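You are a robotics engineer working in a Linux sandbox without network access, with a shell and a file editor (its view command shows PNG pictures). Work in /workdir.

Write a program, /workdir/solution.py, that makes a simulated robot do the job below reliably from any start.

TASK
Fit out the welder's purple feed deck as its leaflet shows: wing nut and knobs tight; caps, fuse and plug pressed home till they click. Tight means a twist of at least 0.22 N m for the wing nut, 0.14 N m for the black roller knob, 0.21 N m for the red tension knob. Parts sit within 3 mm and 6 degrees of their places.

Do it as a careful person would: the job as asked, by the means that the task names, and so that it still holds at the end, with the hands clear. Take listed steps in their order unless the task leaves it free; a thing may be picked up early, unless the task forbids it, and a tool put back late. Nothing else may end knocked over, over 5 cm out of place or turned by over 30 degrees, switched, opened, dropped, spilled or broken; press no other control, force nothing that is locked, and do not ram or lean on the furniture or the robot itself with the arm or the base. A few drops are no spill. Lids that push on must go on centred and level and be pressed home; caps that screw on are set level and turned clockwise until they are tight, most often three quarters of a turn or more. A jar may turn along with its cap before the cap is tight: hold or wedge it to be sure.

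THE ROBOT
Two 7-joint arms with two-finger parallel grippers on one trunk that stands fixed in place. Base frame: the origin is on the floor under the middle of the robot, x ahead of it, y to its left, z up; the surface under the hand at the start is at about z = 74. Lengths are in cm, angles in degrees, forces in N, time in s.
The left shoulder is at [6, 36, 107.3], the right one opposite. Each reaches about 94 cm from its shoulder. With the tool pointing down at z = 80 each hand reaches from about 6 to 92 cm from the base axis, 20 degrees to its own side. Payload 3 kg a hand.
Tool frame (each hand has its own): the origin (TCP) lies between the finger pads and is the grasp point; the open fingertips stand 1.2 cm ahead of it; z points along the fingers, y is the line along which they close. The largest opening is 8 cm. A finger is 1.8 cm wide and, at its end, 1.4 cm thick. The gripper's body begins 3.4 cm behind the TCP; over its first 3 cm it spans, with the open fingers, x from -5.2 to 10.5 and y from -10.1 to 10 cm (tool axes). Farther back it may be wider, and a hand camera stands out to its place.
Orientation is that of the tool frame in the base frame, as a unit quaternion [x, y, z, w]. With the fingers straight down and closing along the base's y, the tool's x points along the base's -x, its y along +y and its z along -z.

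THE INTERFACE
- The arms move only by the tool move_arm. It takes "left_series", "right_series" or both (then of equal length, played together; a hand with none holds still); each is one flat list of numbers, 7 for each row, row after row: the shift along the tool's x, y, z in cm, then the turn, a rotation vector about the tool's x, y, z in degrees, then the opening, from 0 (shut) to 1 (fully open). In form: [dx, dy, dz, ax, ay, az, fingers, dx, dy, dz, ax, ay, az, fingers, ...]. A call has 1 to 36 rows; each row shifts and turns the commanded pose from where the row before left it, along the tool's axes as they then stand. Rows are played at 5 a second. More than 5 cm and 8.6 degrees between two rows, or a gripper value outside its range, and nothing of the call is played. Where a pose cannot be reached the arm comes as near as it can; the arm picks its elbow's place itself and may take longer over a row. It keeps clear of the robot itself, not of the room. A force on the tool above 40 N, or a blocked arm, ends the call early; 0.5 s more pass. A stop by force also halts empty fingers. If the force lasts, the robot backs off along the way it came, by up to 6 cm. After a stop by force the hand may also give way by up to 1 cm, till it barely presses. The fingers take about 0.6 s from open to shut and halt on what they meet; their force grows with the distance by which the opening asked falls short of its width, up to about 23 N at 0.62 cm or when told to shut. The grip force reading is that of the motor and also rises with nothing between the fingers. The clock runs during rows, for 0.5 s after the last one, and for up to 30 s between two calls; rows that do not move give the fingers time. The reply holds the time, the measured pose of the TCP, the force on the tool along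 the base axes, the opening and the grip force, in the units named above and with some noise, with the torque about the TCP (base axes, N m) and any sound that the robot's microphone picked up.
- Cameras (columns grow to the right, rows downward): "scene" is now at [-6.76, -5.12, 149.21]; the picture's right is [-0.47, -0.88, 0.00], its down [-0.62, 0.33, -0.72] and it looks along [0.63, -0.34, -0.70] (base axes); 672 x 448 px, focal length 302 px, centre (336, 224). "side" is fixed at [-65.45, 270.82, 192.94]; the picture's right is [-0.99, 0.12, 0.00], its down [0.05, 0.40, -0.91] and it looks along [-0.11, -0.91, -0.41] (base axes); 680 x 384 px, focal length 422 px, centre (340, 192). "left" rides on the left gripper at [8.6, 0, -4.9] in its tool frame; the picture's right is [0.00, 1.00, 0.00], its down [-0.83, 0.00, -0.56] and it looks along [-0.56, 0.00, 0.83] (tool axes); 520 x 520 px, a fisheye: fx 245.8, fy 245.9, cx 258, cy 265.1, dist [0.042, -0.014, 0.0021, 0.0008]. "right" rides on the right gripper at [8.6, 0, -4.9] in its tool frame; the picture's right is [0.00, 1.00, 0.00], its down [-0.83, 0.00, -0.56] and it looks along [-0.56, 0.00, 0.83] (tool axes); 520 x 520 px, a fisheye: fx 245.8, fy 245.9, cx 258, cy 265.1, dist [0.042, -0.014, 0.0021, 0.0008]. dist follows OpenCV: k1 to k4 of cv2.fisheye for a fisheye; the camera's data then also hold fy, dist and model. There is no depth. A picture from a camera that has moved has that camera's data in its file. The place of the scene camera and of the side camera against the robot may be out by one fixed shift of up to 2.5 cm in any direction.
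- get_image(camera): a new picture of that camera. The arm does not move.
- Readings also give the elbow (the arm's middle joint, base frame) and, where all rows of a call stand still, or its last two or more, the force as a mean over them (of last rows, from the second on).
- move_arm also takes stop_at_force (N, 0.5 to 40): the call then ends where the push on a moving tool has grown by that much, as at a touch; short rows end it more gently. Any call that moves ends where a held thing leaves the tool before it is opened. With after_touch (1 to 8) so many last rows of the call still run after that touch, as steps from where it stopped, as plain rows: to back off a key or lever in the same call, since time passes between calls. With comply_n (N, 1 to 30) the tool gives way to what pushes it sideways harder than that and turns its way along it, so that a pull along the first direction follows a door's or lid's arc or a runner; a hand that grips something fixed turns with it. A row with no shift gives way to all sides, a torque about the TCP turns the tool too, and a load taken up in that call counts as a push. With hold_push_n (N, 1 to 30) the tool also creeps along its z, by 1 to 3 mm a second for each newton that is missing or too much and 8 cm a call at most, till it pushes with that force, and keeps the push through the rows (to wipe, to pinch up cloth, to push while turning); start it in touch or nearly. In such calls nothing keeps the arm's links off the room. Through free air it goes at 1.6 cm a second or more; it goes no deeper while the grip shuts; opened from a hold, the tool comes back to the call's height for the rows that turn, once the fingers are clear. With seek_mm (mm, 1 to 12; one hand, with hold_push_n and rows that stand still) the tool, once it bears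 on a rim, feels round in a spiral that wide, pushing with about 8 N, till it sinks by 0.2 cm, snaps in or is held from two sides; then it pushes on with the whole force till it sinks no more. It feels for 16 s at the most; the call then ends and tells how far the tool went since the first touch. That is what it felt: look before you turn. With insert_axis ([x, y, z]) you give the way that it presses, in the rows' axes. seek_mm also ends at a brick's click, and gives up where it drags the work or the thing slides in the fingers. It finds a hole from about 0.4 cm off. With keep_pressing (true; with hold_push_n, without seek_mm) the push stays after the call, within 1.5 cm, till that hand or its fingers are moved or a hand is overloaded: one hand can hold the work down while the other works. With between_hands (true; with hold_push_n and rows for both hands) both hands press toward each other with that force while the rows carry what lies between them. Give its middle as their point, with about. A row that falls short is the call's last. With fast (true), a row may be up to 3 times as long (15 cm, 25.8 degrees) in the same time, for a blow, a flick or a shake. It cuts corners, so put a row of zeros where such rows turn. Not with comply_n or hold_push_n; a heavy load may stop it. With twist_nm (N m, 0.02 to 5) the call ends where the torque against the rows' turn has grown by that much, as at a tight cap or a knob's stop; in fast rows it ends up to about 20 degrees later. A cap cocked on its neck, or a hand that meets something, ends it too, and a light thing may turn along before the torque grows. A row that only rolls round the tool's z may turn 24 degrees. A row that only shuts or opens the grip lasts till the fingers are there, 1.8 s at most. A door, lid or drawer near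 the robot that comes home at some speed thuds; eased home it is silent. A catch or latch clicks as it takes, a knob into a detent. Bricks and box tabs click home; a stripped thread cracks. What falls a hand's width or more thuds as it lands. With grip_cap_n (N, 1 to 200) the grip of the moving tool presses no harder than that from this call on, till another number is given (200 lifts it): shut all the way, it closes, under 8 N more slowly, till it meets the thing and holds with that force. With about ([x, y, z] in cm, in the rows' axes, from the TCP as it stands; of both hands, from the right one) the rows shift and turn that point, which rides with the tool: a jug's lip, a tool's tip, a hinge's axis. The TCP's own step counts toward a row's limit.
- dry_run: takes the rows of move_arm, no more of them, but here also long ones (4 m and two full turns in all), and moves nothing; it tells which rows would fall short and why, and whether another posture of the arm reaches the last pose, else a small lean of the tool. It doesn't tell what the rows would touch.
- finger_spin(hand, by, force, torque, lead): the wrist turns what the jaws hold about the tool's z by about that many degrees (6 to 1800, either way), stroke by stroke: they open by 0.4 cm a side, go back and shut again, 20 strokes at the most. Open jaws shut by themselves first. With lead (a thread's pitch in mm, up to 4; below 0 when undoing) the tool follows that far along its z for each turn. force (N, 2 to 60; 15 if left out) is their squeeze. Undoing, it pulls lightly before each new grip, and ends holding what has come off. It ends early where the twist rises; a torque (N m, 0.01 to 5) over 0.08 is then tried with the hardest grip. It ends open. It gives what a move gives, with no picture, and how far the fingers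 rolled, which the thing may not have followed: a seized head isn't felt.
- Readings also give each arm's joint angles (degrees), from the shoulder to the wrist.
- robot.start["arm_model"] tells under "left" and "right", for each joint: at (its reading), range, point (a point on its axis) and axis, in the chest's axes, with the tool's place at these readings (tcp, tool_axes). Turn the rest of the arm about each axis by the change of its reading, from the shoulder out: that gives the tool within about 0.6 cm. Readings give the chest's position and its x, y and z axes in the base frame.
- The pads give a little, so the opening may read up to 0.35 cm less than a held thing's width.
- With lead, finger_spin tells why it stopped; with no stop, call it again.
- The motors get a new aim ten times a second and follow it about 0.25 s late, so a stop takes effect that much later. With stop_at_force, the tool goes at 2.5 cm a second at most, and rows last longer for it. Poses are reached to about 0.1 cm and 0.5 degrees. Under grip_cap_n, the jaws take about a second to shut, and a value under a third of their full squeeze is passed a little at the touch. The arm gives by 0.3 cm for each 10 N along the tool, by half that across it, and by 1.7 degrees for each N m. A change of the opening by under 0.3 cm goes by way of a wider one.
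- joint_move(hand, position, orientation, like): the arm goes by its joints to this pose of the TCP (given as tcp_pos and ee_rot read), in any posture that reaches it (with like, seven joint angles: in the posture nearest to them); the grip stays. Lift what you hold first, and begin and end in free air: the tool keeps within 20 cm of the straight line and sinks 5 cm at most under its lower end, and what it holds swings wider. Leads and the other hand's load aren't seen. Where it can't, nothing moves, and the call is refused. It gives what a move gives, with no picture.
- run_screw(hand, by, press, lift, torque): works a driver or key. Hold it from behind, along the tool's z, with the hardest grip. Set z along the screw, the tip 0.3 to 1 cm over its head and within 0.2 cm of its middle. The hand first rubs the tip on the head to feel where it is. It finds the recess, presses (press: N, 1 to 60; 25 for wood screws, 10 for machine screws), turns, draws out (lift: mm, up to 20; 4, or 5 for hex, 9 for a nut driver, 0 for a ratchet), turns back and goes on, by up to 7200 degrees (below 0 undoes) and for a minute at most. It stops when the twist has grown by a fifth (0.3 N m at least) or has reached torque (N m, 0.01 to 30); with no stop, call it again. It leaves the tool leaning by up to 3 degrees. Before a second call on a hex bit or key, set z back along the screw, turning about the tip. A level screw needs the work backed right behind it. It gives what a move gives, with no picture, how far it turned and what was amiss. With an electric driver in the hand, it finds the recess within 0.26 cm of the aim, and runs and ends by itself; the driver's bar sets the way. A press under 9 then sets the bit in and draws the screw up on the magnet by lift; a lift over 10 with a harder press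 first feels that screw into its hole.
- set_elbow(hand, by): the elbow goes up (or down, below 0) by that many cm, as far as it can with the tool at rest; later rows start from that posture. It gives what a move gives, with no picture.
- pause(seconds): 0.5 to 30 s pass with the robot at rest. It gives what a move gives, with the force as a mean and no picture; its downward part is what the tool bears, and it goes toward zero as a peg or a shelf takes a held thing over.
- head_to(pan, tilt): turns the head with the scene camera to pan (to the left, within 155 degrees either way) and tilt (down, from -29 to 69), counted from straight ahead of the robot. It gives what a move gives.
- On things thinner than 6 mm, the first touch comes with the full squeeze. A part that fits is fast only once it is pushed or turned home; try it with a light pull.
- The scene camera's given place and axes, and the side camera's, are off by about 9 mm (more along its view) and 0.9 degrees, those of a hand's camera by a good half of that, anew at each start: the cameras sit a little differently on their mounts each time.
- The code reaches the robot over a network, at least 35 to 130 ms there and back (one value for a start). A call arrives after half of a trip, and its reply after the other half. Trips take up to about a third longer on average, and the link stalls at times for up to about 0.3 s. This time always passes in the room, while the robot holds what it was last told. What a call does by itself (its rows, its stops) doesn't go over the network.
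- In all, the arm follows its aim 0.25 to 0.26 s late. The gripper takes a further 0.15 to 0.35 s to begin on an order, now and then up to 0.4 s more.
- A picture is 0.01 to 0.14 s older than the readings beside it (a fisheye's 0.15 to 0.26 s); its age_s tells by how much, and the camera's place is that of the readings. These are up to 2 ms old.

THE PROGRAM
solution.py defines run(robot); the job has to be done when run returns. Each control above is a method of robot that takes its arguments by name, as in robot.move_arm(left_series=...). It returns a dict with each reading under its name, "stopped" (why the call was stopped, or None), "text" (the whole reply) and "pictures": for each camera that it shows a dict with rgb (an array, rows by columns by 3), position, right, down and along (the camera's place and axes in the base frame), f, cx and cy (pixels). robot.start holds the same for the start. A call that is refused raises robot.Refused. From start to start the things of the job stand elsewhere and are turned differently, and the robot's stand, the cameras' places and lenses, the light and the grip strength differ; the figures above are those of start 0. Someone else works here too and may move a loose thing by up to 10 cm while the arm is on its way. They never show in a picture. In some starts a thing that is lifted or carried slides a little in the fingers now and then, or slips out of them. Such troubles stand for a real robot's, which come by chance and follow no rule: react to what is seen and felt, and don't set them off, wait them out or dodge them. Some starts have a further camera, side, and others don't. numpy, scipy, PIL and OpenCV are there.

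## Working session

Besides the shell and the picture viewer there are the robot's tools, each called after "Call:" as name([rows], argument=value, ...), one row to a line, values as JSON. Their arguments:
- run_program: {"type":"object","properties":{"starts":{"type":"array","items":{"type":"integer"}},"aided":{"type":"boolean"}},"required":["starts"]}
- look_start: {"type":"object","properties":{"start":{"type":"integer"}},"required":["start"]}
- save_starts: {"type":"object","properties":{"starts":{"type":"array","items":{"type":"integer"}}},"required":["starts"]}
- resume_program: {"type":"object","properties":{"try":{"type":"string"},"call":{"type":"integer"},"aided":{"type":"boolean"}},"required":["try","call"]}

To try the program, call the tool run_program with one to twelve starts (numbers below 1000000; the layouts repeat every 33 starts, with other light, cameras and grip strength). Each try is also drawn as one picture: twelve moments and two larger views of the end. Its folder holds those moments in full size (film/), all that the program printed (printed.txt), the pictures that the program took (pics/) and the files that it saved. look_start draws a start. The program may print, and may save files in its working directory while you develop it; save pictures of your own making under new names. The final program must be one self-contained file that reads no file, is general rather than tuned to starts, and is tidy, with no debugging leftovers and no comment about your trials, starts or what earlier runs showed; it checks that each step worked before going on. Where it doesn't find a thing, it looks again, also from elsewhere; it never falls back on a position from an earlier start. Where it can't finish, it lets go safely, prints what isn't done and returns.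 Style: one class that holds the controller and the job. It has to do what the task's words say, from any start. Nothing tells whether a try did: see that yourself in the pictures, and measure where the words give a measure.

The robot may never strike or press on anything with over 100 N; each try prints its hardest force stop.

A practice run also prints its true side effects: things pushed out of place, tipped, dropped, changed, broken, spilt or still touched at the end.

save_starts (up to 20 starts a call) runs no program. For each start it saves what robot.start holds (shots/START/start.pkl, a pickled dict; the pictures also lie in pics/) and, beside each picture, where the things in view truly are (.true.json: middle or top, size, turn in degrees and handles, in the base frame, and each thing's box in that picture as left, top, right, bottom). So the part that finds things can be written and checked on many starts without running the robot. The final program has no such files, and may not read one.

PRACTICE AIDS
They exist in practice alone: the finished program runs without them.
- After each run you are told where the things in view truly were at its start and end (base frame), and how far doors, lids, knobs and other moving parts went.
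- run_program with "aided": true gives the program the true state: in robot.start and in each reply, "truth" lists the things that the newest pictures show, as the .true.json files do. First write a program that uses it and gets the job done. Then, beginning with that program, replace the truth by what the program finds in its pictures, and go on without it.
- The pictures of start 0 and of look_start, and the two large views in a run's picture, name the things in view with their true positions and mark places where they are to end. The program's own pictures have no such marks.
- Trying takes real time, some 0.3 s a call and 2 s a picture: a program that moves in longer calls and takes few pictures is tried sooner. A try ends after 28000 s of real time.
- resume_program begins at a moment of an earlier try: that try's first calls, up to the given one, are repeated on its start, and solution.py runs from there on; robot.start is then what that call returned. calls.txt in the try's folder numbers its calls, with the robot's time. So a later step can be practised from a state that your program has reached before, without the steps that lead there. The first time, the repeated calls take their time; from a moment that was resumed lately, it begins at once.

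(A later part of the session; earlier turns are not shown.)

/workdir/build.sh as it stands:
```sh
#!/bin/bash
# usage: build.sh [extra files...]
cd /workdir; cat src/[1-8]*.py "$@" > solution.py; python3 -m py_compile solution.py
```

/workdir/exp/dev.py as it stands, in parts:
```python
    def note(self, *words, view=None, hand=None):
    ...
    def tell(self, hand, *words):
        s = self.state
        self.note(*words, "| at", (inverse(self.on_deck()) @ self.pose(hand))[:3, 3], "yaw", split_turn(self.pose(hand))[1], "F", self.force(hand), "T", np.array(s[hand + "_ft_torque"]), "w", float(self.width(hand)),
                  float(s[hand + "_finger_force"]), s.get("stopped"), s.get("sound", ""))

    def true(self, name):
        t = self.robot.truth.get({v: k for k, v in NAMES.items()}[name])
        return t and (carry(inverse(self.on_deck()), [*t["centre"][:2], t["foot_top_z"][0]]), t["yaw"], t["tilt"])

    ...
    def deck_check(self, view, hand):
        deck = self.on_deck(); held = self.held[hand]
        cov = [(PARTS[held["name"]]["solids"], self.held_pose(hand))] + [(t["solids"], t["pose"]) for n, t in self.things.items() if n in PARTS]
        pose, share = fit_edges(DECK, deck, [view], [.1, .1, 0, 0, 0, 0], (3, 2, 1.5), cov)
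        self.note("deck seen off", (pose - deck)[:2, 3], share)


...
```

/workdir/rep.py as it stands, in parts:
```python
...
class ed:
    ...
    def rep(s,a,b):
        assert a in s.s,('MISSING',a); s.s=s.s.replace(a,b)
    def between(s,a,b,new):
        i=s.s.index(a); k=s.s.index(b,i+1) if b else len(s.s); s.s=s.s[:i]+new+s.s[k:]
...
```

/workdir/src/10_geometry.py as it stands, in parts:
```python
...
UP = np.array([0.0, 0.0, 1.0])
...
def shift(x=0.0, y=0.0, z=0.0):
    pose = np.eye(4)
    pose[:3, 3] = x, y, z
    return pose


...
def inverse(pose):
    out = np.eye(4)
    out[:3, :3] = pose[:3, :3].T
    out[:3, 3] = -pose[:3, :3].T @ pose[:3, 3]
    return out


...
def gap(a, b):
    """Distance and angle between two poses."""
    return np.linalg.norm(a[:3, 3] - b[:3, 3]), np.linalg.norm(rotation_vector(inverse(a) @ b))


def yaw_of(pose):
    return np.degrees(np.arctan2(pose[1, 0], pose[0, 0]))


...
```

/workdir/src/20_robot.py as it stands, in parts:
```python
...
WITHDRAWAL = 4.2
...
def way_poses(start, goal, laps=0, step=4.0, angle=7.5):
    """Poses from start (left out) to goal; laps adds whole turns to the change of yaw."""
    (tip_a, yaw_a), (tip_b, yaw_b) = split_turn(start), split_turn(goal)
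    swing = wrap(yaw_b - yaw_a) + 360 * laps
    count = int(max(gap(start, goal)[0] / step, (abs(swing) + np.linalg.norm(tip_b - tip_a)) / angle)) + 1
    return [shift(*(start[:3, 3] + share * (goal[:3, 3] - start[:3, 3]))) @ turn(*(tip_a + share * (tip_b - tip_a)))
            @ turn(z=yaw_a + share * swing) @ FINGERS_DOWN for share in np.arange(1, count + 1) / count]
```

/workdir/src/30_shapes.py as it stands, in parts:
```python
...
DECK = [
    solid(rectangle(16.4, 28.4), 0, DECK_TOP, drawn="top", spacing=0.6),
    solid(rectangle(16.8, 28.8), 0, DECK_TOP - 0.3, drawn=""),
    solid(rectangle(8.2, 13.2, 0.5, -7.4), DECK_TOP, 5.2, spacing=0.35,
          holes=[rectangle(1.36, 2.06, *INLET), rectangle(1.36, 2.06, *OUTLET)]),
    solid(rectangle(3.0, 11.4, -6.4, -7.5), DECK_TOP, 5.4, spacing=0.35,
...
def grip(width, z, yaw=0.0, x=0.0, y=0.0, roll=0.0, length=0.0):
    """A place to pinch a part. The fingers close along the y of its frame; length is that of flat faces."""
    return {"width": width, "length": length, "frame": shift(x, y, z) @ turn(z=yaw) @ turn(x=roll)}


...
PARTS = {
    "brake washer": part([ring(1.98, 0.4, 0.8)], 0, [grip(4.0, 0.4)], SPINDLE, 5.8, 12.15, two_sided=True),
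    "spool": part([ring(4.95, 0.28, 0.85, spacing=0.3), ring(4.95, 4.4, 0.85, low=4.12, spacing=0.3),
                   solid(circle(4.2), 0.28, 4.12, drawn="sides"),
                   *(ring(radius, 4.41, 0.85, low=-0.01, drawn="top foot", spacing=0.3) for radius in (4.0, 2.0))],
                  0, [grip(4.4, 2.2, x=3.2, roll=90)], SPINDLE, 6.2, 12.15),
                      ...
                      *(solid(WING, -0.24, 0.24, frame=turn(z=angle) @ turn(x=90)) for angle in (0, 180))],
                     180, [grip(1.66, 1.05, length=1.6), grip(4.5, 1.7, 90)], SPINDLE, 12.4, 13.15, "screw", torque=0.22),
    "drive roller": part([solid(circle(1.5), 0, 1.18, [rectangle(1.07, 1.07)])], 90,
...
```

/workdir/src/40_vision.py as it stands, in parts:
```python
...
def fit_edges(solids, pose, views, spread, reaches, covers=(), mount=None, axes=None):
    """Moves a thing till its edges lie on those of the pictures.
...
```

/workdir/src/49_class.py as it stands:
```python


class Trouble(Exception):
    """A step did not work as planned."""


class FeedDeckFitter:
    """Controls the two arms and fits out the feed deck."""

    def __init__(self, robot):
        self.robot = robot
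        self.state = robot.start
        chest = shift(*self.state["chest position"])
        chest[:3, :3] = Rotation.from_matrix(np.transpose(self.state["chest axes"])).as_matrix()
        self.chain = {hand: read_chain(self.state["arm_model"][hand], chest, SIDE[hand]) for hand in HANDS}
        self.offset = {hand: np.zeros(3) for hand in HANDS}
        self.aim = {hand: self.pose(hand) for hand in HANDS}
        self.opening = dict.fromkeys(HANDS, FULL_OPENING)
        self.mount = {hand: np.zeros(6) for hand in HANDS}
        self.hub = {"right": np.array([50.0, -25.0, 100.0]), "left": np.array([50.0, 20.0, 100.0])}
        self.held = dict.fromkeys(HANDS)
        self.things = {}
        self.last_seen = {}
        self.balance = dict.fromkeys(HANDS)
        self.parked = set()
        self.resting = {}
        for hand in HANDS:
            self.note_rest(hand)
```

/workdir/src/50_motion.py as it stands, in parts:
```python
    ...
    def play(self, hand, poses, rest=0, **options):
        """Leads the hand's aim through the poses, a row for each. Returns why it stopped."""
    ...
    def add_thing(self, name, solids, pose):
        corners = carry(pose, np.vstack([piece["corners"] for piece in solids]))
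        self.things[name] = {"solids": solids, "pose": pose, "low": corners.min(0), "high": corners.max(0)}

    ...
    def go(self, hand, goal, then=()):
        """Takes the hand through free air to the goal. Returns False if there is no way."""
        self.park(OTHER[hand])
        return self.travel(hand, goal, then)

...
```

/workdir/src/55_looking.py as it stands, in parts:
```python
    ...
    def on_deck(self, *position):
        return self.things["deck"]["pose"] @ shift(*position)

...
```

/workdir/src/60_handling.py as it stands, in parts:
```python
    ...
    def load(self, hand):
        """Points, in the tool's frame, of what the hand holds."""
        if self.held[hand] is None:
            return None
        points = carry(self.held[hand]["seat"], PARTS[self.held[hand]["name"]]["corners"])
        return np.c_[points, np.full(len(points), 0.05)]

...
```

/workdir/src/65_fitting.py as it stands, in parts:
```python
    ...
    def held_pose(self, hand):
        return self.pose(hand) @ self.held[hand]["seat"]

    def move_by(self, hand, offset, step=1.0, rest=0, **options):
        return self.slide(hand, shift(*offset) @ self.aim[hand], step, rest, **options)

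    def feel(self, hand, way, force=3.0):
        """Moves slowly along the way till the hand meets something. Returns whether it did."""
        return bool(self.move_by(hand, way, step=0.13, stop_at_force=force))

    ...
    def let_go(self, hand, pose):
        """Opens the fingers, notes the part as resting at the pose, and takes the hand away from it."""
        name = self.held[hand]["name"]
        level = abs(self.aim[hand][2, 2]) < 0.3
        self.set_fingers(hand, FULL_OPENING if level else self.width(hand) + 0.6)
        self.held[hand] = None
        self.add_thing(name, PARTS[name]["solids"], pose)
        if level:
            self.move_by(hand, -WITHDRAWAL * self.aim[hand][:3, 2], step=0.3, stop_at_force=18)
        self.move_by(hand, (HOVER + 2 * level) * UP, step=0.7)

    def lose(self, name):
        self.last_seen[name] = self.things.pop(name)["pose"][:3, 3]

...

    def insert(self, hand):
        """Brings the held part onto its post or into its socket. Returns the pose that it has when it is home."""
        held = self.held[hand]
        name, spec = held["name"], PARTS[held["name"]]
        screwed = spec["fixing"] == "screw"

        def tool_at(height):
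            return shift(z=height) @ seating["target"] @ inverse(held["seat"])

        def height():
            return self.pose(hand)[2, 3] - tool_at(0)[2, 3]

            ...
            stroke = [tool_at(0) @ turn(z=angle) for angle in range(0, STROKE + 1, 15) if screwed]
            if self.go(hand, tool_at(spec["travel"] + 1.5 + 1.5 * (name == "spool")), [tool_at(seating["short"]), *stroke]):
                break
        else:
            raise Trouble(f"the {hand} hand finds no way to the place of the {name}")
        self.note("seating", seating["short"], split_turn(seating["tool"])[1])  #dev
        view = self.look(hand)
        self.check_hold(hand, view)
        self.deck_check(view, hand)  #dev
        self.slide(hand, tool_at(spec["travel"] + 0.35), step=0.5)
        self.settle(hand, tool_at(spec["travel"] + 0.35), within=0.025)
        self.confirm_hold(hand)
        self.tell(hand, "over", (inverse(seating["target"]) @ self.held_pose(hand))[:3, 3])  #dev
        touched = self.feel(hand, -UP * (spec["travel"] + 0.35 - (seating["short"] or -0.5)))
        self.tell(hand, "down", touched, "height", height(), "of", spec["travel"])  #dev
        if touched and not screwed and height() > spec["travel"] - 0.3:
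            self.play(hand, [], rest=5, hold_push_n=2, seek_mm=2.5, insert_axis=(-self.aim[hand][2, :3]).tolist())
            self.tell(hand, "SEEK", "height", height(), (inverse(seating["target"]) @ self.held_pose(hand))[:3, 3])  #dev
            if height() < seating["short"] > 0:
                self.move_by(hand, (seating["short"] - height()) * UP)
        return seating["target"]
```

```bash
cd /workdir && cat exp/dev.py exp/m1.py exp/r0.py exp/r4.py exp/r5.py lib.py off.py t15.py; ls runs
```

```text
    def note(self, *words, view=None, hand=None):
        import pickle
        if not hasattr(self, "logfile"):
            self.logfile = open("log.txt", "w"); self.shots = []
            np.set_printoptions(precision=2, suppress=True, linewidth=200)
        if view is not None:
            held = self.held[hand] and dict(self.held[hand])
            self.shots.append(dict(hand=hand, tool=view["tool"], nominal=shift(*-self.offset[hand])@view["nominal"], opening=self.width(hand), time=self.state["time"], held=held,
                                   things={n: t["pose"] for n, t in self.things.items()}, truth=getattr(self.robot, "truth", None) and dict(self.robot.truth)))
            words = ("picture", len(self.shots) - 1, hand, view["tool"][:3, 3], "yaw", split_turn(view["tool"])[1], "tip", np.linalg.norm(split_turn(view["tool"])[0]))
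            pickle.dump(dict(shots=self.shots, mount=self.mount, offset=self.offset, balance=self.balance, things={n: t["pose"] for n, t in self.things.items()}), open("log.pkl", "wb"))
        self.logfile.write(f"[{getattr(self.robot, 'count', 0)}] {self.state['time']:.1f} " + " ".join(f"{w:.2f}" if isinstance(w, (float, np.floating)) else str(w) for w in words) + "\n"); self.logfile.flush()

    def checkpoint(self, tag):
        import pickle
        keep = {k: v for k, v in self.__dict__.items() if k not in ("robot", "state", "logfile", "shots")}
        pickle.dump((self.robot.count, keep, self.state, self.robot.truth), open(f"ck_{tag}.pkl".replace(" ", "_"), "wb"))
        self.note("CHECKPOINT", tag)

    @classmethod
    def resumed(cls, robot, path):
        import pickle
        self = cls.__new__(cls)
        self.robot = Spy(robot)
        self.robot.count, keep, self.state, self.robot.truth = pickle.load(open(path, "rb"))
        self.last_seen = {}
        self.__dict__.update(keep)
        return self

    def tell(self, hand, *words):
        s = self.state
        self.note(*words, "| at", (inverse(self.on_deck()) @ self.pose(hand))[:3, 3], "yaw", split_turn(self.pose(hand))[1], "F", self.force(hand), "T", np.array(s[hand + "_ft_torque"]), "w", float(self.width(hand)),
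                  float(s[hand + "_finger_force"]), s.get("stopped"), s.get("sound", ""))

    def true(self, name):
        t = self.robot.truth.get({v: k for k, v in NAMES.items()}[name])
        return t and (carry(inverse(self.on_deck()), [*t["centre"][:2], t["foot_top_z"][0]]), t["yaw"], t["tilt"])

    def true_miss(self, name, pose):
        t = self.robot.truth.get({v: k for k, v in NAMES.items()}[name])
        return t and (np.array(t["centre"]) - carry(pose, PARTS[name]["middle"]), t["tilt"])

    def deck_check(self, view, hand):
        deck = self.on_deck(); held = self.held[hand]
        cov = [(PARTS[held["name"]]["solids"], self.held_pose(hand))] + [(t["solids"], t["pose"]) for n, t in self.things.items() if n in PARTS]
        pose, share = fit_edges(DECK, deck, [view], [.1, .1, 0, 0, 0, 0], (3, 2, 1.5), cov)
        self.note("deck seen off", (pose - deck)[:2, 3], share)


NAMES={'brake washer':'brake washer','blue wire spool':'spool','spool washer':'spool washer','spool collar':'collar','drive roller':'drive roller','inlet guide':'inlet guide','outlet guide':'outlet guide','pressure arm':'pressure arm','idler bearing':'idler bearing','wing nut':'wing nut','black roller knob':'black knob','yellow bearing cap':'yellow cap','green pivot cap':'green cap','red tension knob':'red knob','orange fuse':'fuse','polarity plug':'plug'}


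def true_pose(t):
    n=NAMES[t['name']]; p=shift(*t['centre'][:2],t['foot_top_z'][0])@turn(z=t['yaw'])
    if n=='spool' and t['tilt']>45: p=shift(*t['centre'])@turn(y=-90)@shift(z=-2.2)
    if n=='pressure arm': p=p@shift(y=.55)
    return p


class Spy:
    def __init__(self, robot):
        self.inner, self.count, self.truth, self.Refused, self.start = robot, 0, {}, robot.Refused, robot.start
        self.keep(robot.start); self.file = open("replies.txt", "w")

    def keep(self, reply):
        for t in reply.get("truth") or []:
            self.truth[t["name"]] = t

    def __getattr__(self, name):
        def call(**arguments):
            self.count += 1
            reply = getattr(self.inner, name)(**arguments)
            self.keep(reply)
            extra = [l for l in reply["text"].split("\n") if not l.startswith(("left_", "right_", "chest", "head", "time"))]
            self.file.write(f"[{self.count}] {name} { {k: (len(v) // 7 if 'series' in k else v) for k, v in arguments.items() if k not in ('like', 'orientation', 'position')} } {' '.join(extra)[:400] if name != 'get_image' else ''}\n"); self.file.flush()
            return reply
        return call


def seed(j):
    deck=j.on_deck()
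    j.things.pop('unseen',None)
    j.add_thing('cradle',CRADLE,deck@shift(-3.3,25.9))
    j.add_thing('jig',[solid(rectangle(14,60,-3.5,67.5),0,6,drawn=''),solid(rectangle(20,60,12,66.3),0,2.2,drawn='')],deck)
    j.add_thing('holder',HOLDER,deck@shift(-7.45,-31))
    for t in j.robot.truth.values():
        if t['name'] in NAMES: j.add_thing(NAMES[t['name']],PARTS[NAMES[t['name']]]['solids'],true_pose(t))


def run(robot):
    j=FeedDeckFitter(Spy(robot)); j.survey(); seed(j); j.checkpoint('surveyed')
    import os; print(os.getcwd(), os.path.exists('/workdir/runs'))

BACK={v:k for k,v in NAMES.items()}
def screw_test(j,h,name,limit):
    wide=5.6 if name=='wing nut' else j.width(h)+.8
    start=j.aim[h]; snug=False; total=0
    def turned(): return wrap(split_turn(start)[1]-split_turn(j.aim[h])[1]-90)+90
    for stroke in range(16):
        if not snug:
            snug=bool(j.play(h,[j.aim[h]@turn(z=a) for a in range(12,181,12)],hold_push_n=4,twist_nm=0.06))
            j.tell(h,'stroke',stroke,turned())
        while snug and turned()<175:
            j.play(h,[j.aim[h]@turn(z=4)],rest=2)
            j.note('   ',total+turned(),'T',j.state[h+'_ft_torque'][2],'F',j.force(h),'z',j.pose(h)[2,3]-74,j.state['stopped'],j.state.get('sound'))
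            if abs(j.state[h+'_ft_torque'][2])>limit: return
        total+=turned()
        j.set_fingers(h,wide); j.play(h,way_poses(j.aim[h],j.aim[h]@turn(z=-turned()/2),angle=8)); j.play(h,way_poses(j.aim[h],shift(z=j.aim[h][2,3]-start[2,3])@start,angle=8)); j.set_fingers(h,0)

def press_test(j,h,name):
    top=j.on_deck()@PARTS[name]['seat']@shift(z=PARTS[name]['height'])
    j.set_fingers(h,0)
    tool=max((tool_pose(top[:3,3]+[0,0,1.2],y) for y in (0,90,-90)),key=lambda t:j.hand_slack(t,0,(name,)))
    j.go(h,shift(z=2)@tool); j.feel(h,-2.3*UP)
    for k in range(14):
        j.move_by(h,-.08*UP,rest=2); j.note('   press',j.pose(h)[2,3]-tool[2,3],j.force(h),j.state.get('sound'),j.state['stopped'])
        if j.force(h)[2]>28: break
    j.move_by(h,4*UP)

def run(robot):
    j=FeedDeckFitter.resumed(robot,'/workdir/runs/018_start13/ck_surveyed.pkl'); seed(j)
    for name,spec in PARTS.items():
        g=j.direct_grasp(name)
        if g is None: j.note('skip',name); j.add_thing(name+' x',spec['solids'],j.things[name]['pose']); continue
        if name in ('idler bearing','yellow cap','green cap','red knob') : continue
        j.take(g); h=g['hand']; target=j.insert(h); j.checkpoint(name+' in')
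        if spec['fixing']=='screw': screw_test(j,h,name,.6 if name=='black knob' else .33)
        j.let_go(h,target)
        if spec['fixing']=='click': press_test(j,h,name)
        j.look(h); j.note('true',j.true(name)); j.checkpoint(name+' done')

def run(robot):
    j=FeedDeckFitter.resumed(robot,'/workdir/runs/024_start13/ck_spool_in.pkl'); h='left'
    j.tell(h,'held'); j.set_fingers(h,8); j.tell(h,'open'); j.look(h); j.note(j.true('spool'))
    for k in range(14):
        j.move_by(h,-.3*j.aim[h][:3,2],rest=2); j.note(k,(inverse(j.on_deck())@j.pose(h))[:3,3],j.force(h),j.state[h+'_ft_torque'])
        if k in (3,6,8,10,13) or np.linalg.norm(j.force(h))>14: j.look(h); j.note(j.true('spool'))
        if np.linalg.norm(j.force(h))>14: break
"""offline: all module-level code of the solution plus helpers"""
import json,glob,pickle,time,sys,os
for f in sorted(glob.glob('/workdir/src/[1-4]*.py')):
    if '49_' not in f: exec(compile(open(f).read(),f,'exec'))
np.set_printoptions(precision=3,suppress=True,linewidth=200)
CAM=np.eye(4); CAM[:3,3]=8.6,0,-4.9
def loadv(path,x=np.zeros(6),opening=8.,tool=None):
    global CAM
    c=json.load(open(path.replace('.png','.json'))); c['rgb']=cv2.imread(path)[:,:,::-1].copy()
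    v=make_view(c,np.eye(4),opening,x)
    v=make_view(c,v['nominal']@inverse(CAM) if tool is None else tool,opening,x); v['path']=path
    return v
def start_of(s): return pickle.load(open(f'/workdir/shots/{s}/start.pkl','rb'))
def _cam():
    st=start_of(1); p=shift(*st['right_tcp_pos']); p[:3,:3]=Rotation.from_quat(st['right_ee_rot']).as_matrix()
    return inverse(p)@make_view(st['pictures']['right'],p,8,np.zeros(6))['nominal']
CAM=_cam()
def truth_of(s): return {t['name']:t for t in json.load(open(f'/workdir/shots/{s%33}/pics/000_scene.true.json'))['things']}
def overlay(v,items,centre,half,S,col=(0,255,255),rot=True,covers=(),r=12):
    c=project(v['lens'],v['camera'],np.array(centre,float)); n=int(2*half*S)
    M=np.array([[S,0,n/2-S*c[0]],[0,S,n/2-S*c[1]]]); 
    if rot: M=np.array([[-S,0,n/2+S*c[0]],[0,-S,n/2+S*c[1]]])
    im=cv2.warpAffine(v['rgb'],M,(n,n),flags=cv2.INTER_CUBIC)
    for sol,pose in items:
        e=visible_edges(sol,pose,v['camera'][:3,3]); P=carry(pose,e[:,:3])
        if len(P)==0: continue
        P=P[in_sight(v,P,covers)]
        uv=project(v['lens'],v['camera'],P)@M[:,:2].T+M[:,2]
        for p in uv: cv2.circle(im,(int(p[0]*16),int(p[1]*16)),r,col,-1,cv2.LINE_AA,4)
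    return im
def save(p,im): 
    im=np.clip(im,0,255).astype(np.uint8); cv2.imwrite(p,im[:,:,::-1] if im.ndim==3 else im)
def tile(ims,cols):
    ims=list(ims)
    while len(ims)%cols: ims.append(ims[0]*0)
    return np.vstack([np.hstack(ims[i:i+cols]) for i in range(0,len(ims),cols)])
def label(im,t):
    im=np.ascontiguousarray(im); cv2.putText(im,str(t),(4,14),0,.45,(255,255,0),1,cv2.LINE_AA); return im
def run_log(run):
    """views of a dev run, with the final calibration"""
    d=glob.glob(f'/workdir/runs/{run}')[0]; L=pickle.load(open(d+'/log.pkl','rb')); V=[]
    files={h:sorted(glob.glob(f'{d}/pics/*_{h}.png')) for h in HANDS}; pos={f:np.array(json.load(open(f[:-3]+'json'))['position']) for h in HANDS for f in files[h]}
    for s in L['shots']:
        f=next(f for f in files[s['hand']] if np.linalg.norm(pos[f]-s['nominal'][:3,3])<.02); files[s['hand']]=files[s['hand']][files[s['hand']].index(f)+1:]
        v=loadv(f,L['mount'][s['hand']],s['opening'],s['tool']); v['camera']=shift(*L.get('offset',{}).get(s['hand'],np.zeros(3)))@v['camera']; v.update(things=s.get('things'),truth=s.get('truth'),hand=s['hand'],balance=L['balance'][s['hand']],time=s['time'],held=s['held'],opening=s['opening']); V.append(v)
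    return V,L
import sys,pickle,time,numpy as np
sys.path.insert(0,'/workdir')
import solution as S
from solution import *
np.set_printoptions(precision=2,suppress=True,linewidth=200)
def load(path):
    j=S.FeedDeckFitter.__new__(S.FeedDeckFitter)
    n,keep,j.state,truth=pickle.load(open(path,'rb')); j.__dict__.update(keep); j.note=lambda *a,**k:None; j.truth=truth
    return j
import glob
def prep(run,upto):
    j=load(glob.glob(f'/workdir/runs/{run}/ck_surveyed.pkl')[0])
    for h in HANDS:
        q=next(j.postures(h,tool_pose(PARKING[h][0]))); j.resting[h]=np.vstack([arm_points(j.chain[h],q),placed(tool_pose(PARKING[h][0]),HAND_BALLS)])
    j.add_thing('jig',[solid(rectangle(14,60,-3.5,67.5),0,6,drawn=''),solid(rectangle(20,60,12,66.3),0,2.2,drawn='')],j.on_deck())
    w=j.things['wall']; j.add_thing('wall',w['solids'],w['pose']@shift(.1))
    for n,spec in PARTS.items():
        if n==upto: break
        j.add_thing(n,spec['solids'],j.on_deck()@spec['seat'])
    return j
def why(j,name,k=4):
    R=[]
    for g in j.grasp_options(name,GRASP_RANGES[1])+j.grasp_options(name,GRASP_RANGES[2]):
        tool=g['tool']; op=g['span']+.6
        way=[shift(z=h)@tool for h in (0,1,2.5,HOVER)]
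        s=min(j.hand_slack(shift(z=.15)@p,op,(name,)) for p in way)
        R.append((s,g,way,op))
    R.sort(key=lambda r:-r[0]); c=0; nr=0
    print(name,(j.things[name]['pose'][:2,3]-j.on_deck()[:2,3]),round(yaw_of(j.things[name]['pose'])),'deck',j.on_deck()[:2,3],len(R),'free',sum(r[0]>=.15 for r in R))
    for s,g,way,op in R:
        reach=[h for h in HANDS if j.in_reach(h,g['tool']) and j.in_reach(h,way[3])]
        if not reach:
            nr+=1
            if nr>2: continue
        per={t:min(j.hand_slack(shift(z=.15)@p,op,[o for o in j.things if o!=t]) for p in way) for t in j.things}
        print('  %.2f'%s,'lean',g['lean'],'yaw',round(split_turn(g['tool'])[1]),'turns',g['turns'],reach,{t:round(v,2) for t,v in per.items() if v<.3}); c+=bool(reach)
        if c>=k: break
from off import *
import glob
for f in sys.argv[1:]:
  j=load(f+'/ck_surveyed.pkl'); out=[]; T=time.time()
  j.add_thing('jig',[solid(rectangle(14,60,-3.5,67.5),0,6,drawn=''),solid(rectangle(20,60,12,66.3),0,2.2,drawn='')],j.on_deck())
  w=j.things['wall']; j.add_thing('wall',w['solids'],w['pose']@shift(.1))
  for h in HANDS:
    q=next(j.postures(h,tool_pose(PARKING[h][0]))); j.resting[h]=np.vstack([arm_points(j.chain[h],q),placed(tool_pose(PARKING[h][0]),HAND_BALLS)])
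  for n,spec in PARTS.items():
    t=time.time()
    g=j.direct_grasp(n); d=g is not None; g=g or j.any_grasp(n)
    if g:
        z=next(j.seatings(g['hand'],g))['short'] if d else 0
        if not (d and g['hand']=='right' and not g['lean'] and not z and not g['tight']) : out.append(f"{n[:3]}:{g['hand'][0]}{'' if d else '*'}{g['lean'] or ''}"+('s' if g['turns'] else '')+('t' if g['tight'] else '')+(f"/{z:.1f}" if z else '')+(f"({time.time()-t:.0f}s)" if time.time()-t>3 else ''))
    else: out.append(f"{n[:3]}:NONE{j.things[n]['pose'][:2,3]-j.on_deck()[:2,3]}")
    j.add_thing(n,spec['solids'],j.on_deck()@spec['seat'])
  print(f[9:],' '.join(out),round(time.time()-T),flush=True)
002_start1
004_start0
005_start1
006_start1
007_start1
008_start1
009_start0
009_start3
010_start2
010_start7
011_start2
011_start31
012_start5
013_start5
014_start5
015_start5
016_start5
017_start13
017_start16
017_start5
018_start13
018_start18
018_start2
018_start29
019_start0
019_start1
019_start10
019_start11
019_start12
019_start3
019_start4
019_start5
019_start6
019_start7
019_start8
019_start9
020_start13
021_start13
022_start13
023_start13
024_start13
025_start13
```

View /workdir/start0/pics/000_right.png

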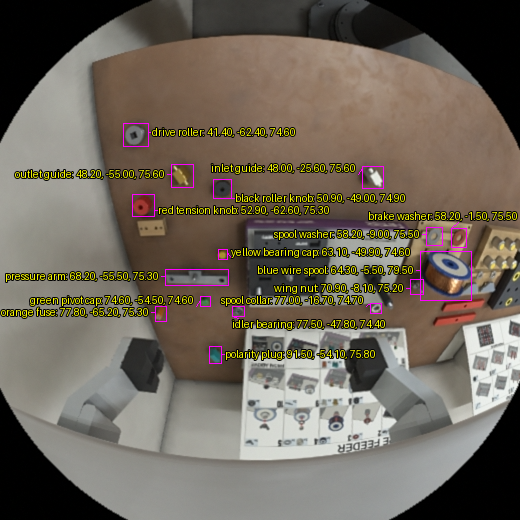

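```bash
cd /workdir && ls runs/024_start13 runs/025_start13 runs/019_start0 runs/019_start0/pics | head -80; cat runs/024_start13/log.txt | cut -c1-220 | tail -40; python3 -c "
import json
for t in json.load(open('shots/0/pics/000_scene.true.json'))['things']: print({k:v for k,v in t.items() if k!='box'})" | cut -c1-260
```

```text
runs/019_start0:
calls.txt
ck_surveyed.pkl
film.png
log.pkl
log.txt
printed.txt
replies.txt
solution.py

runs/024_start13:
calls.txt
ck_brake_washer_done.pkl
ck_brake_washer_in.pkl
ck_collar_done.pkl
ck_collar_in.pkl
ck_spool_done.pkl
ck_spool_in.pkl
ck_spool_washer_done.pkl
ck_spool_washer_in.pkl
film
film.png
log.pkl
log.txt
pics
printed.txt
replies.txt
solution.py

runs/025_start13:
calls.txt
film
film.png
log.pkl
log.txt
pics
printed.txt
replies.txt
solution.py
[131] 241.0 true (array([0.17, 8.27, 8.99]), -2.0, 3)
[131] 241.0 CHECKPOINT spool done
[131] 241.0 TAKE spool washer right lean 0 yaw 56.00 opening 4.80 turns False
[136] 254.8 picture 8 right [52.99  6.14 80.03] yaw 56.21 tip 0.00
[136] 254.8 refit spool washer [-6.61 21.88  1.29] moved 0.03 yaw -94.00 share 0.81 true (array([-6.64, 21.87,  1.29]), -94.0, 0)
[141] 262.8 shut [ 0.03  0.   -0.05] | at [-6.55 21.88  2.22] yaw 55.69 F [ 0.06  0.25 -0.08] T [-0.02 -0.02  0.02] w 3.50 43.30 None 
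[143] 263.6 picture 9 right [53.19  5.91 76.23] yaw 55.69 tip 0.16
[143] 263.6 hold spool washer moved [0.01 0.01 0.01] [ 0. -0. -0.] share 0.73 true-held (array([-0.07, -0.08, -0.07]), 1)
[145] 268.9 seating 0.50 14.98
[147] 269.7 picture 10 right [60.34 -7.51 88.25] yaw 15.40 tip 0.32
[147] 269.7 hold spool washer moved [ 0.01 -0.   -0.  ] [0.02 0.48 0.  ] share 0.78 true-held (array([-0.01,  0.02, -0.09]), 1)
[147] 269.7 deck seen off [-0.12  0.18] 0.60
[156] 277.3 over [-0.03 -0.01  1.84] | at [ 0.54  8.23 13.29] yaw 14.93 F [-0.3  0.6  0. ] T [ 0.03  0.   -0.02] w 3.50 43.40 None 
[157] 278.4 down True height 1.75 of 1.55 | at [ 0.52  8.22 13.2 ] yaw 14.93 F [-0.5 -1.  -0.4] T [-0.03 -0.03 -0.01] w 3.50 43.40 stopped in row 3 (right hand): the force on the tool changed by as much as was asked; the
[158] 286.6 SEEK height 0.38 [ 0.08 -0.35  0.38] | at [ 0.23  8.4  11.83] yaw 15.06 F [-0.53  0.08  1.29] T [-0.03  0.03 -0.01] w 3.50 43.00 stopped in row 5 (right hand): it sank and bears again, or is held from two sid
[159] 287.3 CHECKPOINT spool washer in
[163] 291.7 picture 11 right [59.98 -7.5  89.97] yaw 14.93 tip 0.36
[163] 291.7 true (array([ 0.17,  8.37, 10.59]), -135.0, 0)
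[163] 291.7 CHECKPOINT spool washer done
[163] 291.7 TAKE collar right lean 0 yaw 12.00 opening 3.60 turns False
[167] 297.9 picture 12 right [67.11  4.89 79.25] yaw 11.82 tip 0.11
[167] 297.9 refit collar [ 7.5  20.86 -0.01] moved 0.04 yaw -48.00 share 0.94 true (array([ 7.46, 20.88, -0.01]), -48.0, 0)
[172] 305.9 shut [-0.02 -0.    0.05] | at [ 7.47 20.88  1.4 ] yaw 12.17 F [0.   0.04 0.38] T [0.   0.01 0.  ] w 2.33 43.10 None 
[174] 306.7 picture 13 right [67.21  4.9  75.41] yaw 12.17 tip 0.36
[174] 306.7 hold collar moved [-0.03 -0.   -0.04] [ 0. -0. -0.] share 0.66 true-held (array([-0.03, -0.  ,  0.01]), 1)
[176] 311.7 seating 0.00 14.98
[178] 312.4 picture 14 right [60.   -7.69 88.85] yaw 14.70 tip 0.23
[178] 312.4 hold collar moved [-0.    0.   -0.02] [ 0.   -0.14  0.  ] share 0.77 true-held (array([-0.02, -0.02,  0.07]), 1)
[178] 312.4 deck seen off [-0.13  0.17] 0.63
[184] 317.7 over [0.02 0.02 1.54] | at [ 0.5   8.19 13.94] yaw 15.17 F [-1.  -0.4 -0.4] T [-0.01 -0.02 -0.07] w 2.33 43.50 None 
[185] 319.1 down True height 1.30 of 1.15 | at [ 0.55  8.21 13.7 ] yaw 15.17 F [-0.6  0.  -0.1] T [0.01 0.   0.02] w 2.33 43.20 stopped in row 4 (right hand): the force on the tool changed by as much as was asked; the co
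[186] 327.6 SEEK height -0.02 [-0.35 -0.11 -0.02] | at [ 0.15  8.36 12.38] yaw 15.17 F [-0.37  0.25  1.58] T [0.05 0.   0.01] w 2.33 43.40 stopped in row 5 (right hand): it sank and bears again, or is held from two sides
[186] 327.6 CHECKPOINT collar in
[190] 331.7 picture 15 right [59.88 -7.63 90.47] yaw 15.17 tip 0.23
[190] 331.7 true (array([ 0.07,  8.37, 10.99]), -45.0, 0)
[190] 331.7 CHECKPOINT collar done
[190] 331.7 TAKE wing nut right lean 0 yaw -27.00 opening 2.86 turns False
[194] 336.8 picture 16 right [73.61  4.67 79.63] yaw -26.82 tip 0.11
[194] 336.8 refit wing nut [14.02 20.67 -0.01] moved 0.06 yaw -27.17 share 0.78 true (array([13.96, 20.68, -0.01]), -27.0, 0)
[198] 344.1 shut [ 0.02  0.   -0.01] | at [14.   20.63  1.52] yaw -27.18 F [-0.02  0.01  0.11] T [-0.04 -0.01  0.01] w 2.03 43.10 None 
{'name': 'brake washer', 'centre': [58.2, -1.5, 75.5], 'size': [4.0, 4.0, 0.4], 'yaw': -90.0, 'tilt': 0, 'foot_top_z': [75.3, 75.7]}
{'name': 'blue wire spool', 'centre': [64.3, -5.5, 79.5], 'size': [9.8, 9.8, 4.4], 'yaw': -90.0, 'tilt': 90, 'foot_top_z': [74.6, 84.4]}
{'name': 'spool washer', 'centre': [58.2, -9.0, 75.5], 'size': [3.6, 3.6, 0.4], 'yaw': -90.0, 'tilt': 0, 'foot_top_z': [75.3, 75.7]}
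{'name': 'spool collar', 'centre': [77.0, -16.7, 74.7], 'size': [2.4, 2.4, 1.4], 'yaw': -9.0, 'tilt': 0, 'foot_top_z': [74.0, 75.4]}
{'name': 'drive roller', 'centre': [41.4, -62.4, 74.6], 'size': [3.0, 3.0, 1.2], 'yaw': 101.0, 'tilt': 0, 'foot_top_z': [74.0, 75.2]}
{'name': 'inlet guide', 'centre': [48.0, -25.6, 75.6], 'size': [3.4, 1.3, 3.3], 'yaw': 41.0, 'tilt': 0, 'foot_top_z': [74.0, 77.3]}
{'name': 'outlet guide', 'centre': [48.2, -55.0, 75.6], 'size': [3.4, 1.3, 3.3], 'yaw': -150.0, 'tilt': 0, 'foot_top_z': [74.0, 77.3]}
{'name': 'pressure arm', 'centre': [68.2, -55.5, 75.3], 'size': [12.2, 3.1, 2.7], 'yaw': -91.0, 'tilt': 0, 'foot_top_z': [74.0, 76.7]}
{'name': 'idler bearing', 'centre': [77.5, -47.8, 74.4], 'size': [2.4, 2.4, 0.8], 'yaw': -38.0, 'tilt': 0, 'foot_top_z': [74.0, 74.8]}
{'name': 'wing nut', 'centre': [70.9, -8.1, 75.2], 'size': [4.6, 2.2, 2.4], 'yaw': 57.0, 'tilt': 0, 'foot_top_z': [74.0, 76.4]}
{'name': 'black roller knob', 'centre': [50.9, -49.0, 74.9], 'size': [2.6, 2.6, 1.8], 'yaw': -81.0, 'tilt': 0, 'foot_top_z': [74.0, 75.8]}
{'name': 'yellow bearing cap', 'centre': [63.1, -49.9, 74.6], 'size': [1.4, 1.4, 1.3], 'yaw': -176.0, 'tilt': 0, 'foot_top_z': [74.0, 75.3]}
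{'name': 'green pivot cap', 'centre': [74.6, -54.5, 74.6], 'size': [1.7, 1.7, 1.3], 'yaw': -170.0, 'tilt': 0, 'foot_top_z': [74.0, 75.3]}
{'name': 'red tension knob', 'centre': [52.9, -62.6, 75.3], 'size': [2.8, 2.8, 2.6], 'yaw': -44.0, 'tilt': 0, 'foot_top_z': [74.0, 76.6]}
{'name': 'orange fuse', 'centre': [77.8, -65.2, 75.3], 'size': [1.6, 1.2, 2.7], 'yaw': -35.0, 'tilt': 0, 'foot_top_z': [74.0, 76.7]}
{'name': 'polarity plug', 'centre': [91.5, -54.1, 75.8], 'size': [3.2, 1.4, 3.6], 'yaw': 25.0, 'tilt': 0, 'foot_top_z': [74.0, 77.6]}ls: cannot access 'runs/019_start0/pics': No such file or directory
```

```bash
cd /workdir && cat > /tmp/e.py <<'E'
from rep import ed
with ed('src/30_shapes.py') as f:
    f.rep('[grip(1.66, 1.05, length=1.6), grip(4.5, 1.7, 90)]','[grip(2.15, 1.05), grip(4.5, 1.7, 90)]')
with ed('src/65_fitting.py') as f:
    f.rep('''        if level:
            self.move_by(hand, -WITHDRAWAL * self.aim[hand][:3, 2], step=0.3, stop_at_force=18)
''','''        if level:
            self.withdraw(hand)
''')
    f.rep('''    def lose(self, name):''','''    def withdraw(self, hand):
        """Draws the open fingers out from the spool's flanges step by step, so that it can sink as they go."""
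        goal = self.aim[hand] @ shift(z=-WITHDRAWAL)
        for pose in way_poses(self.aim[hand], goal, step=0.3):
            self.play(hand, [pose], rest=2)
            self.tell(hand, "withdraw")  #dev

    def lose(self, name):''')
    f.rep('''        self.deck_check(view, hand)  #dev
''','''        moved = self.track_deck(hand, view)
        seating["target"] = moved @ seating["target"]
''')
    f.between('''        if touched and not screwed and height()''','''        return seating["target"]''','''        if touched and not screwed and height() > seating["short"] + 0.3:
            touched = self.feel(hand, -UP * (height() - seating["short"] + 0.2), force=8)
            self.tell(hand, "pushed", touched, "height", height())  #dev
        if touched and not screwed and height() > spec["travel"] - 0.3 and seating["short"] <= 1:
            self.play(hand, [], rest=5, hold_push_n=2, seek_mm=2.5, insert_axis=(-self.aim[hand][2, :3]).tolist())
            self.tell(hand, "SEEK", "height", height(), (inverse(seating["target"]) @ self.held_pose(hand))[:3, 3])  #dev
            if height() < seating["short"] > 0:
                self.move_by(hand, (seating["short"] - height()) * UP)
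''')
    f.rep('''    def insert(self, hand):''','''    def track_deck(self, hand, view):
        """Follows the deck, which stands loose, if the picture has it elsewhere. Returns its displacement."""
        deck, held = self.on_deck(), self.held[hand]
        covers = self.covers(deck[:3, 3], but=("deck",), reach=18)
        if held is not None:
            covers.append((PARTS[held["name"]]["solids"], view["tool"] @ held["seen"]))
        pose, share = fit_edges(DECK, deck, [view], [0.3, 0.3, 0, 0, 0, 1], (8, 5, 3, 2, 1.5), covers)
        self.note("deck seen off", (pose - deck)[:2, 3], yaw_of(pose) - yaw_of(deck), share)  #dev
        if share < 0.5 or gap(pose, deck)[0] + 0.15 * gap(pose, deck)[1] < 0.1:
            return np.eye(4)
        moved = pose @ inverse(deck)
        for name in ("deck", *self.mounted):
            self.add_thing(name, self.things[name]["solids"], moved @ self.things[name]["pose"])
        return moved

    def insert(self, hand):''')
with ed('src/49_class.py') as f:
    f.rep('''        self.last_seen = {}
''','''        self.last_seen = {}
        self.mounted = []
''')
with ed('exp/dev.py') as f:
    f.rep('self.last_seen = {}','self.last_seen = {}; self.mounted = []')
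with ed('exp/r4.py') as f:
    f.rep("j.let_go(h,target)","j.let_go(h,target); j.mounted.append(name)")
E
python3 /tmp/e.py && ./build.sh exp/dev.py exp/m1.py exp/r4.py && echo ok
```

```text
ok
```

Call:
resume_program(try="018_start13", call=65, aided=true)

```text
start 13: the program ran to its end; ended at 2210 s after 1566 calls; force stops 2, the hardest at 40 N; side effects: none; picture: runs/026_start13/film.png
truly, at the start (base frame, cm): brake washer middle [53.2, 13.5, 75.5], turned -90.0 degrees; blue wire spool middle [59.3, 9.5, 79.5], turned -90.0 degrees; spool washer middle [53.1, 5.9, 75.5], turned -94.0 degrees; spool collar middle [67.2, 4.9, 74.7], turned -48.0 degrees; drive roller middle [47.3, -34.9, 74.6], turned 157.0 degrees; inlet guide middle [47.1, -16.5, 75.6], turned -42.0 degrees; outlet guide middle [72.8, -35.9, 75.6], turned -117.0 degrees; pressure arm middle [64.8, -46.5, 75.3], turned 108.0 degrees; idler bearing middle [50.9, -51.7, 74.4], turned 101.0 degrees; wing nut middle [73.7, 4.7, 75.2], turned -27.0 degrees; black roller knob middle [41.7, -21.7, 74.9], turned 96.0 degrees; yellow bearing cap middle [54.2, -39.2, 74.6], turned 65.0 degrees; green pivot cap middle [70.9, -41.7, 74.6], turned 169.0 degrees; red tension knob middle [73.3, -46.9, 75.3], turned -126.0 degrees; orange fuse middle [74.9, -42.0, 75.3], turned -129.0 degrees; polarity plug middle [37.1, -37.7, 75.8], turned -56.0 degrees
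truly, at the end (base frame, cm): blue wire spool middle [60.2, -7.7, 82.4], turned 2.0 degrees; spool washer middle [60.2, -7.8, 84.8], turned -134.0 degrees; spool collar middle [60.2, -7.8, 85.7], turned -45.0 degrees; drive roller middle [58.5, -23.5, 80.6], turned -179.0 degrees; inlet guide middle [60.0, -19.5, 79.6], turned 90.0 degrees; outlet guide middle [60.0, -27.3, 79.6], turned -89.0 degrees; pressure arm middle [64.8, -46.5, 75.3], turned 108.0 degrees; idler bearing middle [50.9, -51.7, 74.4], turned 101.0 degrees; wing nut middle [60.2, -7.8, 87.6], turned 166.0 degrees; black roller knob middle [58.5, -23.5, 82.1], turned -154.0 degrees; yellow bearing cap middle [54.2, -39.2, 74.6], turned 65.0 degrees; green pivot cap middle [70.9, -41.7, 74.6], turned 169.0 degrees; red tension knob middle [73.3, -46.9, 75.3], turned -126.0 degrees; orange fuse middle [53.3, -19.8, 79.3], turned -90.0 degrees; polarity plug middle [53.3, -26.3, 80.0], turned 90.0 degrees; feed deck middle [59.7, -16.0, 80.6], turned -90.0 degrees
```

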